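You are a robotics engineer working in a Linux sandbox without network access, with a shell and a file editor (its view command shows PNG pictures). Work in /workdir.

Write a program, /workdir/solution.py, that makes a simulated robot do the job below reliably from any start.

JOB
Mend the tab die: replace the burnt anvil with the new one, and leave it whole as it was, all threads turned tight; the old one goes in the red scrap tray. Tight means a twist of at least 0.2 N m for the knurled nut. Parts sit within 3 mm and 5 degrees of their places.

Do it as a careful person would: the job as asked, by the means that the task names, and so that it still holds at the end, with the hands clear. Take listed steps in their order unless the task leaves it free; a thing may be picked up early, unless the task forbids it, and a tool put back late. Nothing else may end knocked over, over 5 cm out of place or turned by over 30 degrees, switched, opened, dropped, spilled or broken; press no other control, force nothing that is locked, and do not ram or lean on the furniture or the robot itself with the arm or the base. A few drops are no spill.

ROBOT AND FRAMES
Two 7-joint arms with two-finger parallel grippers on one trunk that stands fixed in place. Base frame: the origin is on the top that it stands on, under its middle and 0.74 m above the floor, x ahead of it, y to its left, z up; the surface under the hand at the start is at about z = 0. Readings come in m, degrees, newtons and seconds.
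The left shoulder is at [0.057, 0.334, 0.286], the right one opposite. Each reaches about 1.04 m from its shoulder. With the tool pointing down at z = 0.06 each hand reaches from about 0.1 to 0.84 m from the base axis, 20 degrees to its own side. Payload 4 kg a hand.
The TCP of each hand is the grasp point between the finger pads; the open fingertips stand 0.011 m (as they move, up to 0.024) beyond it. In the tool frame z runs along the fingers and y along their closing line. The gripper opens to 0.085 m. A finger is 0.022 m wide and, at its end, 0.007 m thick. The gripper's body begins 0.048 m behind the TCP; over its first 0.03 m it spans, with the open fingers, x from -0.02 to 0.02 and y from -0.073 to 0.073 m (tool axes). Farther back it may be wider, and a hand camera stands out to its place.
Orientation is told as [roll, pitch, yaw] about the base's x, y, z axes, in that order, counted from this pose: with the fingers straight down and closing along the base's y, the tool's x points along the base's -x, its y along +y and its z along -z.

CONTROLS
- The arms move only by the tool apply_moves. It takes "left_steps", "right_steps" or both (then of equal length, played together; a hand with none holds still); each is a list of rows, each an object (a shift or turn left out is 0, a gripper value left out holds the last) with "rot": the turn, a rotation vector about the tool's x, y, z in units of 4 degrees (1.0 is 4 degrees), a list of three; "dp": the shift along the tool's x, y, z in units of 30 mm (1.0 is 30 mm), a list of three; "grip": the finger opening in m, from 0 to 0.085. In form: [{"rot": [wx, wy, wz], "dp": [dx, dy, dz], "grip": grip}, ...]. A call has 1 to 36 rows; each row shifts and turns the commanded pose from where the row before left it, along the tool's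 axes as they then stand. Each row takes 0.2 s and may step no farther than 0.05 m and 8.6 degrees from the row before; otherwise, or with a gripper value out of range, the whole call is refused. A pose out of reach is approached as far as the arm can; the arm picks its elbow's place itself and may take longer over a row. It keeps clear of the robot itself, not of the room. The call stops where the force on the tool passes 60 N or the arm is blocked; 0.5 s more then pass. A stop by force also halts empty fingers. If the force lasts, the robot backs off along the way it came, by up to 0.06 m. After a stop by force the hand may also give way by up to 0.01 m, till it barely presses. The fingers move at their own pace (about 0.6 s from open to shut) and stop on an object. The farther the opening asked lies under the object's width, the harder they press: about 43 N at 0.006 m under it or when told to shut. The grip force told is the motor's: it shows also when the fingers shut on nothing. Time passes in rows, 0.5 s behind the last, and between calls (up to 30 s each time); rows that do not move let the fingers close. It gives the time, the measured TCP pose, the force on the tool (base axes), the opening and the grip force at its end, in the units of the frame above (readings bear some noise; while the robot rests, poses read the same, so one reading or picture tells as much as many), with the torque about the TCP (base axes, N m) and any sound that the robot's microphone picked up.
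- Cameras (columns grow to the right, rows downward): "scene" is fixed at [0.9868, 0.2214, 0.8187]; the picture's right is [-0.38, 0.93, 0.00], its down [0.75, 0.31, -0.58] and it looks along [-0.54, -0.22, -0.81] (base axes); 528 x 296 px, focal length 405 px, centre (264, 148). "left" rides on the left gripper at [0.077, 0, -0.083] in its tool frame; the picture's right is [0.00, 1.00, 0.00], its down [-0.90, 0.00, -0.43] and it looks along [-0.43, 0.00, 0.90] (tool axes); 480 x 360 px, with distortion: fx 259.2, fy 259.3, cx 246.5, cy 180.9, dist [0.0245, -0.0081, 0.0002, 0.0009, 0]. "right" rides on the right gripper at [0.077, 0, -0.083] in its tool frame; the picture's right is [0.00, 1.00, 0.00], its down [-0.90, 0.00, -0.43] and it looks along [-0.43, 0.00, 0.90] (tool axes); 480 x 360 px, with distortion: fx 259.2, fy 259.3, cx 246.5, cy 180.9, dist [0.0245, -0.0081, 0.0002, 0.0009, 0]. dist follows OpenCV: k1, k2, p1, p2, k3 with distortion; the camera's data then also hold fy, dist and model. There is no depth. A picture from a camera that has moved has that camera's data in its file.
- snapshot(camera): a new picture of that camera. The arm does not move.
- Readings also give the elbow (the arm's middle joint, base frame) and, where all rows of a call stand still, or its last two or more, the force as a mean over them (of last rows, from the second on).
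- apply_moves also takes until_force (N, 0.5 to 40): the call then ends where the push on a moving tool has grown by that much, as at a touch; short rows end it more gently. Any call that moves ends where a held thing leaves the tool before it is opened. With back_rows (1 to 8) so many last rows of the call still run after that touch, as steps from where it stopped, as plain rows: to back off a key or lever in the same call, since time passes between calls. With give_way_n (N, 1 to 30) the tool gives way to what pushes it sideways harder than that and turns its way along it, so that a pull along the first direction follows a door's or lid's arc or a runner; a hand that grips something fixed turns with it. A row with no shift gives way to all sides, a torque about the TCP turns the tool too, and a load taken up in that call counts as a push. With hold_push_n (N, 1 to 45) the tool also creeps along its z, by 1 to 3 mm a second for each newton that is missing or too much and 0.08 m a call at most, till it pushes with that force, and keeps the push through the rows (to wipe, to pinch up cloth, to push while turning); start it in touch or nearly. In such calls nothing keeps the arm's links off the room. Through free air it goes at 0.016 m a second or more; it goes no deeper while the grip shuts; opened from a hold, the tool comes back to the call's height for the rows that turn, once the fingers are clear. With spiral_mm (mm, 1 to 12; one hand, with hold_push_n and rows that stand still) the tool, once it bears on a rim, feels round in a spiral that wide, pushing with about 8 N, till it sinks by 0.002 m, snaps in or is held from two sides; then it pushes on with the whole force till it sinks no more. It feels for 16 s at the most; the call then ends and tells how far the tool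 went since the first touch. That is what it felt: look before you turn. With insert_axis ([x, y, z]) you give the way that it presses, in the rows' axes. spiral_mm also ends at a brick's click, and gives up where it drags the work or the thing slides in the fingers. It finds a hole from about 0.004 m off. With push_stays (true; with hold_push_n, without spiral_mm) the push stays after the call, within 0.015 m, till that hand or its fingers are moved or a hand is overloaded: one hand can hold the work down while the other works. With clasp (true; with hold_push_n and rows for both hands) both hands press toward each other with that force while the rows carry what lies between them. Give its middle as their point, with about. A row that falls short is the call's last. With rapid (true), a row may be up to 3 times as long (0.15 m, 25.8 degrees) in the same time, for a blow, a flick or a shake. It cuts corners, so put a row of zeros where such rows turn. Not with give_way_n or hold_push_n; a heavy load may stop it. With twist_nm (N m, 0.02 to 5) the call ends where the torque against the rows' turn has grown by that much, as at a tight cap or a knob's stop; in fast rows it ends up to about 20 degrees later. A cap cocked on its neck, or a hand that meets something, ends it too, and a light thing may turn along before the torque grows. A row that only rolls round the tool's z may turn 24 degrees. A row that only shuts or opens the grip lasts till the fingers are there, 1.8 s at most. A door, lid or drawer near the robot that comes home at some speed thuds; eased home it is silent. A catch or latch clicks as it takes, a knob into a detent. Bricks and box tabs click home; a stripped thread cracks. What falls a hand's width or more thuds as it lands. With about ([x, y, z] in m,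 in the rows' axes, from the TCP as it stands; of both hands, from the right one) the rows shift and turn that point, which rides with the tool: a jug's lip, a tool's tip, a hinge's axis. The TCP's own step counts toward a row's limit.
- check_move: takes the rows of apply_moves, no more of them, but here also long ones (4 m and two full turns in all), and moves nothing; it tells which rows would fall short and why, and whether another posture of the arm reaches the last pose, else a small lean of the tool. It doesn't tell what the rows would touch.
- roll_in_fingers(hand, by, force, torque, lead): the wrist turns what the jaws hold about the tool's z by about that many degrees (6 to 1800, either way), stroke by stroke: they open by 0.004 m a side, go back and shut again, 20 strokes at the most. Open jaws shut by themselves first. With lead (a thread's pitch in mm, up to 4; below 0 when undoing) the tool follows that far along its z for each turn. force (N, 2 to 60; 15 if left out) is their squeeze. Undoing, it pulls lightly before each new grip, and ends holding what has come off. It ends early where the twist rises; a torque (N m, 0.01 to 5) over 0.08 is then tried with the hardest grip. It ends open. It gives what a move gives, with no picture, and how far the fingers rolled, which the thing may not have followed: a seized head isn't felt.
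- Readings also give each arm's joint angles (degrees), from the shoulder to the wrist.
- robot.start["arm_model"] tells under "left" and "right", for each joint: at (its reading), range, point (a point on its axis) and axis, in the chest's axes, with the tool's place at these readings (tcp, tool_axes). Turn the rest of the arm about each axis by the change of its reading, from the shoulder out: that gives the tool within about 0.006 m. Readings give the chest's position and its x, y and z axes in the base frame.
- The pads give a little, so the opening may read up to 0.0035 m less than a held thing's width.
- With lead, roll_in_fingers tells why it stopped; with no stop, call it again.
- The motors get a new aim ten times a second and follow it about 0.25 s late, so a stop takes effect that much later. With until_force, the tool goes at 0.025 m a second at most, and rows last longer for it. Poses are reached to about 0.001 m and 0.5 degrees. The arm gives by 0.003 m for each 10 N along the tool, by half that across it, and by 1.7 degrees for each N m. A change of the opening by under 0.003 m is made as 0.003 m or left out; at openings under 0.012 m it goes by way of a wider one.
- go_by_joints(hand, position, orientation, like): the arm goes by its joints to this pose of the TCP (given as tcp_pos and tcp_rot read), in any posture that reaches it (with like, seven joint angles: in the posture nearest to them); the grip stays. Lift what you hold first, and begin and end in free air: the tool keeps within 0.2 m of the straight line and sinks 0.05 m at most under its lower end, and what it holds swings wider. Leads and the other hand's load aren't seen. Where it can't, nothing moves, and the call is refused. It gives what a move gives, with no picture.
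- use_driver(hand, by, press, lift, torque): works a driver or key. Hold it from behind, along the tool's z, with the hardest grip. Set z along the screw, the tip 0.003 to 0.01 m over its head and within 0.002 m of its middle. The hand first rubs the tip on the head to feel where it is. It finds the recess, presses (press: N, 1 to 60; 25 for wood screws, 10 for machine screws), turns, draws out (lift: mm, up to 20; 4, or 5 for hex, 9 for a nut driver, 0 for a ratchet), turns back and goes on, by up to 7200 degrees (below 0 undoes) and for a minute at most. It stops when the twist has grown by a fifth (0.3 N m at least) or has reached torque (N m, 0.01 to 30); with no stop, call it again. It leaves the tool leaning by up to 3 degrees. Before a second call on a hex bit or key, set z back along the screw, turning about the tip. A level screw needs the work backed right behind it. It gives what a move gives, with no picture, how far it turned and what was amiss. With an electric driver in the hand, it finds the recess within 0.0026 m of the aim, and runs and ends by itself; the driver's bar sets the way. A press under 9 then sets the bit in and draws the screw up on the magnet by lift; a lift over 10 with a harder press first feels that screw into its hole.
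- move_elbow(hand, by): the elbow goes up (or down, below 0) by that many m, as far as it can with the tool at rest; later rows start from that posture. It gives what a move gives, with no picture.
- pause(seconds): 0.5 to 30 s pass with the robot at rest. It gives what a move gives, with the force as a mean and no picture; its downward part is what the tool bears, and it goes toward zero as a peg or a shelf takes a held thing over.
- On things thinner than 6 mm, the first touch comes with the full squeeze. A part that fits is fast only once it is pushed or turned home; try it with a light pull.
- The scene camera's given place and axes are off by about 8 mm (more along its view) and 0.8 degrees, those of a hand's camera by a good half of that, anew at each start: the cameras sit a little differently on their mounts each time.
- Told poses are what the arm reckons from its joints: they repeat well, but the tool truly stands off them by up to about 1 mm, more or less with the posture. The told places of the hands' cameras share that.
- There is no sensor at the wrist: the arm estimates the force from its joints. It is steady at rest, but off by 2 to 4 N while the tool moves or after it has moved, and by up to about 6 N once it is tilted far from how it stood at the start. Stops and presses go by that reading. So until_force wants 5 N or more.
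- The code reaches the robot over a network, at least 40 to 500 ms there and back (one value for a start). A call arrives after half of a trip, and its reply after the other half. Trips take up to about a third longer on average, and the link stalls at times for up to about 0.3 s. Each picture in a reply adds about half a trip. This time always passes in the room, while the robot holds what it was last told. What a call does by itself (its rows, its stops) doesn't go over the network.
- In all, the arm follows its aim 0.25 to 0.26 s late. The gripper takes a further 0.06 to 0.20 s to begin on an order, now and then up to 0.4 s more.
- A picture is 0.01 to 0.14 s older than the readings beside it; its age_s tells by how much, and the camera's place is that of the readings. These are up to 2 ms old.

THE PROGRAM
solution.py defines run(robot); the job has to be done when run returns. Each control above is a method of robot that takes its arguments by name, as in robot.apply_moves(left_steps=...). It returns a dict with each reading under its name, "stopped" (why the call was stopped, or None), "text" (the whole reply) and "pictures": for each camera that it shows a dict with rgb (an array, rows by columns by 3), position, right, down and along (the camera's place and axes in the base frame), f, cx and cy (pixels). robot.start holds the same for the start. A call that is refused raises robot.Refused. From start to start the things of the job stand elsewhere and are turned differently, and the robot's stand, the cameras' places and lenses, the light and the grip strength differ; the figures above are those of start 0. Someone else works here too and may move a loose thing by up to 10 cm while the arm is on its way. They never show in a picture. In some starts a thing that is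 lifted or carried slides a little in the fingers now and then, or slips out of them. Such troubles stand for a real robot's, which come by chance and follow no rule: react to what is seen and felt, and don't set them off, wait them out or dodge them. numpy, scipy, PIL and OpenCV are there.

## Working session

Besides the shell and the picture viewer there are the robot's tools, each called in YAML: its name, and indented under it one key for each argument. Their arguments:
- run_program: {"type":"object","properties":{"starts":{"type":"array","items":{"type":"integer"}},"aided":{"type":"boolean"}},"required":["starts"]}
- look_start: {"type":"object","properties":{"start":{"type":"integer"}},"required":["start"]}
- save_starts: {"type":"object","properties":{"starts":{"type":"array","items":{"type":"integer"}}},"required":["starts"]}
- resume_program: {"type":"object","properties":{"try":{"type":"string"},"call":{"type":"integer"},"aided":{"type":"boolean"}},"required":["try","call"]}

Start 0 reads:
time: 0.0
left_tcp_pos: [0.41, 0.208, 0.2932]
left_tcp_rot: [0.0, 0.0, 0.0]
left_wrist_force: [0.0, -0.1, 0.1]
left_moment: [0.0, 0.02, 0.04]
left_finger_gap: 0.0851
left_grasp_force: 0.1
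left_joint angles: [-34.4, 29.0, -80.5, 96.7, 29.1, 79.5, 129.5]
left_elbow: [0.2181, 0.4511, 0.6571]
right_tcp_pos: [0.4926, -0.2287, 0.2999]
right_tcp_rot: [0.0, 0.0, 0.0]
right_wrist_force: [-0.1, 0.1, 0.0]
right_moment: [0.0, -0.01, -0.01]
right_finger_gap: 0.0851
right_grasp_force: 0.0
right_joint angles: [-24.1, 31.0, -61.6, 82.9, 27.2, 82.1, 142.3]
right_elbow: [0.2499, -0.424, 0.649]
chest position: [0.0, -0.0, 0.2858]
chest axes: [[1.0, 0.0, 0.0], [0.0, 1.0, 0.0], [0.0, 0.0, 1.0]]
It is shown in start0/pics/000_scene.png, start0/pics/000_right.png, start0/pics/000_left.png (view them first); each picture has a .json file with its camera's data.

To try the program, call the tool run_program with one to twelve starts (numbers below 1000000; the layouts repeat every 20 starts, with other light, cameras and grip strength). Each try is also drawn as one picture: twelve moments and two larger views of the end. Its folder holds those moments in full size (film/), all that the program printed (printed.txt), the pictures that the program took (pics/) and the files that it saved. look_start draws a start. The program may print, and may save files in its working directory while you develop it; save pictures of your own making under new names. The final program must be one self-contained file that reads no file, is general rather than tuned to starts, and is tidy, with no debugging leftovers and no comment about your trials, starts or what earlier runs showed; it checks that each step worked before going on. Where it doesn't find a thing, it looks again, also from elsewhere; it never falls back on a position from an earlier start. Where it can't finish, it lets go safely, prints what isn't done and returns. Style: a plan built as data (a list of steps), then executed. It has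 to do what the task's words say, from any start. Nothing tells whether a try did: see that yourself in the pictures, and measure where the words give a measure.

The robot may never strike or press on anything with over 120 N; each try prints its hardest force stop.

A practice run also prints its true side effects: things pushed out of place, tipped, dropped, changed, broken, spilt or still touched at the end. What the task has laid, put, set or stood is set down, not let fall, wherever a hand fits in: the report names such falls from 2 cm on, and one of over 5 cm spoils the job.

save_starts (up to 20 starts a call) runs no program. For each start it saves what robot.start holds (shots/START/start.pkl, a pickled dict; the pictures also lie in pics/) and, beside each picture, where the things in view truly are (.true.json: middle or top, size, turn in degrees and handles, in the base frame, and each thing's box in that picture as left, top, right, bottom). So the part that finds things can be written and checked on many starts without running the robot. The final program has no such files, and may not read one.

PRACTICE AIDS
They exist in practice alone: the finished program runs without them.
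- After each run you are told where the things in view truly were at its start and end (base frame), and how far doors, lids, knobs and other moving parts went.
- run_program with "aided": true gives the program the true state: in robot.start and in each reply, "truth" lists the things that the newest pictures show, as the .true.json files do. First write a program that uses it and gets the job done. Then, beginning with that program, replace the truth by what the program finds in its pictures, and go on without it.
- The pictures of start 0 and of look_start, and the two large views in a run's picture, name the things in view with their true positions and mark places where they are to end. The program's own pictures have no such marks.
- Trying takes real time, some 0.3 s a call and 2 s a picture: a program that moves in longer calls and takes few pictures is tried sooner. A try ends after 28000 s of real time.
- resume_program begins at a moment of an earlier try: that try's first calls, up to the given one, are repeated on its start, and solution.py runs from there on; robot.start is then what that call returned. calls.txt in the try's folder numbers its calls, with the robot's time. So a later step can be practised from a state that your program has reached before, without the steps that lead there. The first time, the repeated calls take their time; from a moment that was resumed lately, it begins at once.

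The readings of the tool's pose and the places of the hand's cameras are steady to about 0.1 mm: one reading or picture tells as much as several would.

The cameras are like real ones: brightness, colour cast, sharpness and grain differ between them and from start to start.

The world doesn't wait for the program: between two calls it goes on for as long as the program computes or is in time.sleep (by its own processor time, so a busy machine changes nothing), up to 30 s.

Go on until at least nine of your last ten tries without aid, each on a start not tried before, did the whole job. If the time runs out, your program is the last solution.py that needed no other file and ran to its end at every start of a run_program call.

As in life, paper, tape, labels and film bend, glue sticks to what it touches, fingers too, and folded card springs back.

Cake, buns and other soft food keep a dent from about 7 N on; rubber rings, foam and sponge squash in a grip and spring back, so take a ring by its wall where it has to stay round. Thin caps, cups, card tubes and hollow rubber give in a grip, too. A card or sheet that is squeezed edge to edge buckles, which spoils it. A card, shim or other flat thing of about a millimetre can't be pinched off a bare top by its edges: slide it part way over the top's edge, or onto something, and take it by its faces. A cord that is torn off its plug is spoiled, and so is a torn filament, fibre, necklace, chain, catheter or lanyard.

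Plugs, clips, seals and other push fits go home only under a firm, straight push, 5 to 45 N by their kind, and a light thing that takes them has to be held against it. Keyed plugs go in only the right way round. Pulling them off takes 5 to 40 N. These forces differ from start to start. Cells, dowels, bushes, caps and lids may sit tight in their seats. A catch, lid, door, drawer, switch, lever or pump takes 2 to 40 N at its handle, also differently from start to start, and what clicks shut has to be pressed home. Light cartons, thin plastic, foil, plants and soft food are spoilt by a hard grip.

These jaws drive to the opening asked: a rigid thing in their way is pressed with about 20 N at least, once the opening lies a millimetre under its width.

```bash
cd /workdir; ls -laR . | head -50; cat start0/pics/*.json; nproc; free -g; python3 -V; python3 -c "import cv2, numpy, scipy; print(cv2.__version__, numpy.__version__, scipy.__version__)"
```

```text
.:
total 16
drwxr-xr-x  4 agent agent 4096 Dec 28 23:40 .
drwxr-xr-x 22 root  root  4096 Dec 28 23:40 ..
drwxr-xr-x  2 agent agent 4096 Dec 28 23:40 pics
drwxr-xr-x  3 agent agent 4096 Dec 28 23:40 start0

./pics:
total 8
drwxr-xr-x 2 agent agent 4096 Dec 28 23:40 .
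drwxr-xr-x 4 agent agent 4096 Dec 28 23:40 ..

./start0:
total 12
drwxr-xr-x 3 agent agent 4096 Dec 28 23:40 .
drwxr-xr-x 4 agent agent 4096 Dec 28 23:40 ..
drwxr-xr-x 2 agent agent 4096 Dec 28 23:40 pics

./start0/pics:
total 788
drwxr-xr-x 2 agent agent   4096 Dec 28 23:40 .
drwxr-xr-x 3 agent agent   4096 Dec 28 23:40 ..
-rw-r--r-- 1 agent agent    273 Jan  1  1970 000_left.json
-rw-r--r-- 1 agent agent 241566 Jan  1  1970 000_left.png
-rw-r--r-- 1 agent agent    274 Jan  1  1970 000_right.json
-rw-r--r-- 1 agent agent 275329 Jan  1  1970 000_right.png
-rw-r--r-- 1 agent agent    198 Jan  1  1970 000_scene.json
-rw-r--r-- 1 agent agent 262873 Jan  1  1970 000_scene.png
{"position": [0.3332, 0.208, 0.3765], "right": [0.0001, 1.0, -0.0009], "down": [0.9029, 0.0002, 0.4299], "along": [0.4299, -0.0008, -0.9029], "f": 259.2, "cx": 246.5, "cy": 180.9, "fy": 259.3, "dist": [0.0245, -0.0081, 0.0002, 0.0009, 0], "model": "radial", "age_s": 0.084}{"position": [0.4148, -0.2276, 0.3825], "right": [-0.0006, 1.0, -0.0005], "down": [0.903, 0.0008, 0.4295], "along": [0.4295, -0.0002, -0.903], "f": 259.2, "cx": 246.5, "cy": 180.9, "fy": 259.3, "dist": [0.0245, -0.0081, 0.0002, 0.0009, 0], "model": "radial", "age_s": 0.097}{"position": [0.9868, 0.2214, 0.8187], "right": [-0.3767, 0.9263, 0.0], "down": [0.7542, 0.3067, -0.5806], "along": [-0.5378, -0.2187, -0.8142], "f": 405.2, "cx": 264.0, "cy": 148.0, "age_s": 0.107}2
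               total        used        free      shared  buff/cache   available
Mem:               3           0           3           0           0           3
Swap:              0           0           0
Python 3.13.15
4.12.0 2.3.5 1.16.1
```

View /workdir/start0/pics/000_scene.png

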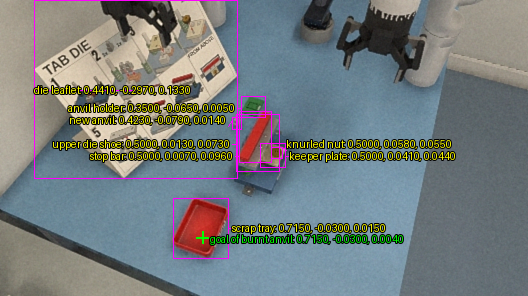

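View /workdir/start0/pics/000_right.png

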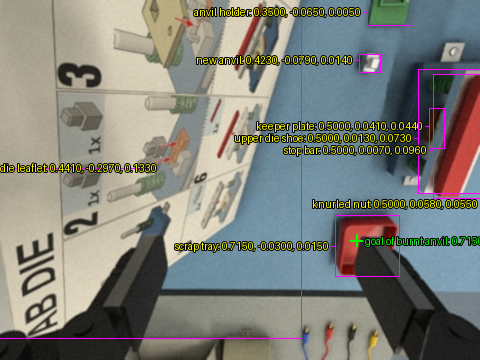

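View /workdir/start0/pics/000_left.png

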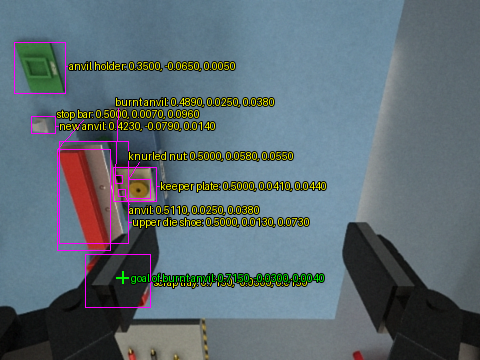

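save_starts:
  starts: [0,1,2,3,4,5,6,7,8,9,10,11,12,13,14,15,16,17,18,19]

```text
shots/0: start.pkl, pics/000_scene.true.json, pics/000_right.true.json, pics/000_left.true.json
shots/1: start.pkl, pics/000_scene.true.json, pics/000_right.true.json, pics/000_left.true.json
shots/2: start.pkl, pics/000_scene.true.json, pics/000_right.true.json, pics/000_left.true.json
shots/3: start.pkl, pics/000_scene.true.json, pics/000_right.true.json, pics/000_left.true.json
shots/4: start.pkl, pics/000_scene.true.json, pics/000_right.true.json, pics/000_left.true.json
shots/5: start.pkl, pics/000_scene.true.json, pics/000_right.true.json, pics/000_left.true.json
shots/6: start.pkl, pics/000_scene.true.json, pics/000_right.true.json, pics/000_left.true.json
shots/7: start.pkl, pics/000_scene.true.json, pics/000_right.true.json, pics/000_left.true.json
shots/8: start.pkl, pics/000_scene.true.json, pics/000_right.true.json, pics/000_left.true.json
shots/9: start.pkl, pics/000_scene.true.json, pics/000_right.true.json, pics/000_left.true.json
shots/10: start.pkl, pics/000_scene.true.json, pics/000_right.true.json, pics/000_left.true.json
shots/11: start.pkl, pics/000_scene.true.json, pics/000_right.true.json, pics/000_left.true.json
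shots/12: start.pkl, pics/000_scene.true.json, pics/000_right.true.json, pics/000_left.true.json
shots/13: start.pkl, pics/000_scene.true.json, pics/000_right.true.json, pics/000_left.true.json
shots/14: start.pkl, pics/000_scene.true.json, pics/000_right.true.json, pics/000_left.true.json
shots/15: start.pkl, pics/000_scene.true.json, pics/000_right.true.json, pics/000_left.true.json
shots/16: start.pkl, pics/000_scene.true.json, pics/000_right.true.json, pics/000_left.true.json
shots/17: start.pkl, pics/000_scene.true.json, pics/000_right.true.json, pics/000_left.true.json
shots/18: start.pkl, pics/000_scene.true.json, pics/000_right.true.json, pics/000_left.true.json
shots/19: start.pkl, pics/000_scene.true.json, pics/000_right.true.json, pics/000_left.true.json
```

```bash
cd /workdir; ls -R shots/0; cat shots/0/pics/000_scene.true.json; echo; cat shots/0/pics/000_left.true.json; echo; python3 -c "
import pickle
d=pickle.load(open('shots/0/start.pkl','rb'))
for k,v in d.items():
    if k=='pictures':
        for c,p in v.items(): print(c,{a:(b.shape if a=='rgb' else b) for a,b in p.items()})
    else: print(k,repr(v))
"
```

```text
shots/0:
pics
start.pkl

shots/0/pics:
000_left.json
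000_left.png
000_left.true.json
000_right.json
000_right.png
000_right.true.json
000_scene.json
000_scene.png
000_scene.true.json
{"time_s": 0.0, "things": [{"name": "anvil", "centre": [0.511, 0.025, 0.038], "size": [0.014, 0.02, 0.028], "yaw": -180.0, "tilt": 0, "foot_top_z": [0.024, 0.052]}, {"name": "new anvil", "centre": [0.423, -0.079, 0.014], "size": [0.014, 0.02, 0.028], "yaw": -96.0, "tilt": 0, "foot_top_z": [0.0, 0.028], "box": [232, 117, 241, 129]}, {"name": "keeper plate", "centre": [0.5, 0.041, 0.044], "size": [0.052, 0.061, 0.008], "yaw": -180.0, "tilt": 0, "foot_top_z": [0.04, 0.048], "box": [260, 143, 285, 167]}, {"name": "upper die shoe", "centre": [0.5, 0.013, 0.073], "size": [0.144, 0.048, 0.026], "yaw": -180.0, "tilt": 0, "foot_top_z": [0.06, 0.086], "box": [236, 114, 279, 171]}, {"name": "knurled nut", "centre": [0.5, 0.058, 0.055], "size": [0.026, 0.026, 0.014], "yaw": -180.0, "tilt": 0, "foot_top_z": [0.048, 0.062], "box": [271, 147, 282, 158]}, {"name": "stop bar", "centre": [0.5, 0.007, 0.096], "size": [0.136, 0.022, 0.014], "yaw": 180.0, "tilt": 0, "foot_top_z": [0.089, 0.103], "box": [239, 111, 271, 162]}, {"name": "burnt anvil", "centre": [0.489, 0.025, 0.038], "size": [0.014, 0.02, 0.028], "yaw": -180.0, "tilt": 0, "foot_top_z": [0.024, 0.052]}, {"name": "red scrap tray", "top": [0.715, -0.03, 0.004], "size": [0.104, 0.079], "yaw": -177.0}, {"name": "die leaflet", "centre": [0.441, -0.297, 0.133], "size": [0.42, 0.193, 0.265], "yaw": 165.0, "tilt": 0, "foot_top_z": [0.0, 0.265], "box": [34, 0, 237, 178]}, {"name": "anvil holder", "centre": [0.35, -0.065, 0.005], "size": [0.06, 0.044, 0.01], "yaw": 180.0, "tilt": 0, "foot_top_z": [0.0, 0.01], "box": [241, 96, 265, 117]}, {"name": "scrap tray", "centre": [0.715, -0.03, 0.015], "size": [0.11, 0.085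, 0.03], "yaw": -177.0, "tilt": 0, "foot_top_z": [0.0, 0.03], "box": [173, 198, 228, 258]}]}
{"time_s": 0.0, "things": [{"name": "anvil", "centre": [0.511, 0.025, 0.038], "size": [0.014, 0.02, 0.028], "yaw": -180.0, "tilt": 0, "foot_top_z": [0.024, 0.052], "box": [118, 189, 125, 196]}, {"name": "new anvil", "centre": [0.423, -0.079, 0.014], "size": [0.014, 0.02, 0.028], "yaw": -96.0, "tilt": 0, "foot_top_z": [0.0, 0.028], "box": [31, 116, 55, 133]}, {"name": "keeper plate", "centre": [0.5, 0.041, 0.044], "size": [0.052, 0.061, 0.008], "yaw": -180.0, "tilt": 0, "foot_top_z": [0.04, 0.048], "box": [113, 167, 156, 201]}, {"name": "upper die shoe", "centre": [0.5, 0.013, 0.073], "size": [0.144, 0.048, 0.026], "yaw": -180.0, "tilt": 0, "foot_top_z": [0.06, 0.086], "box": [59, 141, 128, 243]}, {"name": "knurled nut", "centre": [0.5, 0.058, 0.055], "size": [0.026, 0.026, 0.014], "yaw": -180.0, "tilt": 0, "foot_top_z": [0.048, 0.062], "box": [128, 179, 150, 198]}, {"name": "stop bar", "centre": [0.5, 0.007, 0.096], "size": [0.136, 0.022, 0.014], "yaw": 180.0, "tilt": 0, "foot_top_z": [0.089, 0.103], "box": [57, 149, 110, 250]}, {"name": "burnt anvil", "centre": [0.489, 0.025, 0.038], "size": [0.014, 0.02, 0.028], "yaw": -180.0, "tilt": 0, "foot_top_z": [0.024, 0.052], "box": [115, 175, 122, 183]}, {"name": "red scrap tray", "top": [0.715, -0.03, 0.004], "size": [0.104, 0.079], "yaw": -177.0}, {"name": "die leaflet", "centre": [0.441, -0.297, 0.133], "size": [0.42, 0.193, 0.265], "yaw": 165.0, "tilt": 0, "foot_top_z": [0.0, 0.265]}, {"name": "anvil holder", "centre": [0.35, -0.065, 0.005], "size": [0.06, 0.044, 0.01], "yaw": 180.0, "tilt": 0, "foot_top_z": [0.0, 0.01], "box": [14, 42, 65, 93]}, {"name": "scrap tray", "centre": [0.715, -0.03, 0.015], "size": [0.11, 0.085, 0.03], "yaw":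 -177.0, "tilt": 0, "foot_top_z": [0.0, 0.03], "box": [85, 254, 150, 307]}]}
stopped None
text 'time: 0.0\nleft_tcp_pos: [0.41, 0.208, 0.2932]\nleft_tcp_rot: [0.0, 0.0, 0.0]\nleft_wrist_force: [0.0, -0.1, 0.1]\nleft_moment: [0.0, 0.02, 0.04]\nleft_finger_gap: 0.0851\nleft_grasp_force: 0.1\nleft_joint angles: [-34.4, 29.0, -80.5, 96.7, 29.1, 79.5, 129.5]\nleft_elbow: [0.2181, 0.4511, 0.6571]\nright_tcp_pos: [0.4926, -0.2287, 0.2999]\nright_tcp_rot: [0.0, 0.0, 0.0]\nright_wrist_force: [-0.1, 0.1, 0.0]\nright_moment: [0.0, -0.01, -0.01]\nright_finger_gap: 0.0851\nright_grasp_force: 0.0\nright_joint angles: [-24.1, 31.0, -61.6, 82.9, 27.2, 82.1, 142.3]\nright_elbow: [0.2499, -0.424, 0.649]\nchest position: [0.0, -0.0, 0.2858]\nchest axes: [[1.0, 0.0, 0.0], [0.0, 1.0, 0.0], [0.0, 0.0, 1.0]]'
time 0.0
left_tcp_pos [0.41, 0.208, 0.2932]
left_tcp_rot [0.0, 0.0, 0.0]
left_wrist_force [0.0, -0.1, 0.1]
left_moment [0.0, 0.02, 0.04]
left_finger_gap 0.0851
left_grasp_force 0.1
left_joint angles [-34.4, 29.0, -80.5, 96.7, 29.1, 79.5, 129.5]
left_elbow [0.2181, 0.4511, 0.6571]
right_tcp_pos [0.4926, -0.2287, 0.2999]
right_tcp_rot [0.0, 0.0, 0.0]
right_wrist_force [-0.1, 0.1, 0.0]
right_moment [0.0, -0.01, -0.01]
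right_finger_gap 0.0851
right_grasp_force 0.0
right_joint angles [-24.1, 31.0, -61.6, 82.9, 27.2, 82.1, 142.3]
right_elbow [0.2499, -0.424, 0.649]
chest position [0.0, -0.0, 0.2858]
chest axes [[1.0, 0.0, 0.0], [0.0, 1.0, 0.0], [0.0, 0.0, 1.0]]
scene {'position': array([0.9868, 0.2214, 0.8187]), 'right': array([-0.3767,  0.9263,  0.    ]), 'down': array([ 0.7542,  0.3067, -0.5806]), 'along': array([-0.5378, -0.2187, -0.8142]), 'f': 405.2, 'cx': 264.0, 'cy': 148.0, 'age_s': 0.107, 'rgb': (296, 528, 3)}
right {'position': array([ 0.4148, -0.2276,  0.3825]), 'right': array([-6.e-04,  1.e+00, -5.e-04]), 'down': array([9.030e-01, 8.000e-04, 4.295e-01]), 'along': array([ 4.295e-01, -2.000e-04, -9.030e-01]), 'f': 259.2, 'cx': 246.5, 'cy': 180.9, 'fy': 259.3, 'dist': array([ 0.0245, -0.0081,  0.0002,  0.0009,  0.    ]), 'model': 'radial', 'age_s': 0.097, 'rgb': (360, 480, 3)}
left {'position': array([0.3332, 0.208 , 0.3765]), 'right': array([ 1.e-04,  1.e+00, -9.e-04]), 'down': array([9.029e-01, 2.000e-04, 4.299e-01]), 'along': array([ 4.299e-01, -8.000e-04, -9.029e-01]), 'f': 259.2, 'cx': 246.5, 'cy': 180.9, 'fy': 259.3, 'dist': array([ 0.0245, -0.0081,  0.0002,  0.0009,  0.    ]), 'model': 'radial', 'age_s': 0.084, 'rgb': (360, 480, 3)}
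arm_model {'left': {'at': [-34.38, 28.97, -80.48, 96.74, 29.08, 79.48, 129.46], 'range': [[-175.0, 175.0], [-126.0, 126.0], [-175.0, 175.0], [2.0, 145.0], [-175.0, 175.0], [-117.0, 117.0], [-175.0, 175.0]], 'point': [[0.06, 0.33, -0.1283], [0.057, 0.3344, 0.0], [0.1375, 0.3972, 0.1841], [0.2176, 0.4508, 0.3712], [0.3439, 0.2886, 0.3362], [0.4099, 0.208, 0.3169], [0.4099, 0.2079, 0.1495]], 'axis': [[0.0, 0.0, -1.0], [-0.5647, 0.8253, 0.0], [0.3998, 0.2735, 0.8748], [0.6187, 0.6237, -0.4778], [0.6247, -0.7593, -0.1822], [0.7723, 0.6353, 0.0002], [0.0004, -0.0001, -1.0]], 'slides': [False, False, False, False, False, False, False], 'tcp': [0.4099, 0.2079, 0.0074], 'tool_axes': [[-1.0, 0.0002, -0.0004], [0.0002, 1.0, -0.0001], [0.0004, -0.0001, -1.0]]}, 'right': {'at': [-24.05, 30.97, -61.6, 82.88, 27.19, 82.14, 142.29], 'range': [[-175.0, 175.0], [-126.0, 126.0], [-175.0, 175.0], [2.0, 145.0], [-175.0, 175.0], [-117.0, 117.0], [-175.0, 175.0]], 'point': [[0.06, -0.33, -0.1283], [0.0578, -0.3349, 0.0], [0.1541, -0.3849, 0.1804], [0.2498, -0.4243, 0.3637], [0.41, -0.2932, 0.3381], [0.4928, -0.2288, 0.3236], [0.4927, -0.2287, 0.1561]], 'axis': [[0.0, 0.0, 1.0], [0.4076, 0.9132, 0.0], [-0.47, 0.2098, -0.8574], [-0.4949, 0.7417, 0.4527], [-0.7835, -0.6062, 0.1367], [-0.6119, 0.7909, 0.0001], [0.0001, -0.0001, 1.0]], 'slides': [False, False, False, False, False, False, False], 'tcp': [0.4927, -0.2287, 0.0141], 'tool_axes': [[-1.0, -0.0002, 0.0001], [-0.0002, 1.0, 0.0001], [-0.0001, 0.0001, -1.0]]}}
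```

```bash
cd /workdir; mkdir -p v; python3 -c "
import cv2, numpy as np
ims=[cv2.imread(f'shots/{i}/pics/000_scene.png') for i in range(20)]
for i,im in enumerate(ims): cv2.putText(im,str(i),(5,20),0,0.7,(0,255,255),2)
for k in range(2):
    rows=[np.hstack(ims[k*10+r*3:k*10+r*3+3] if r<3 else [ims[k*10+9],ims[0]*0,ims[0]*0]) for r in range(4)]
    cv2.imwrite(f'v/scenes{k}.png',np.vstack(rows))
"
```

```text
(no output)
```

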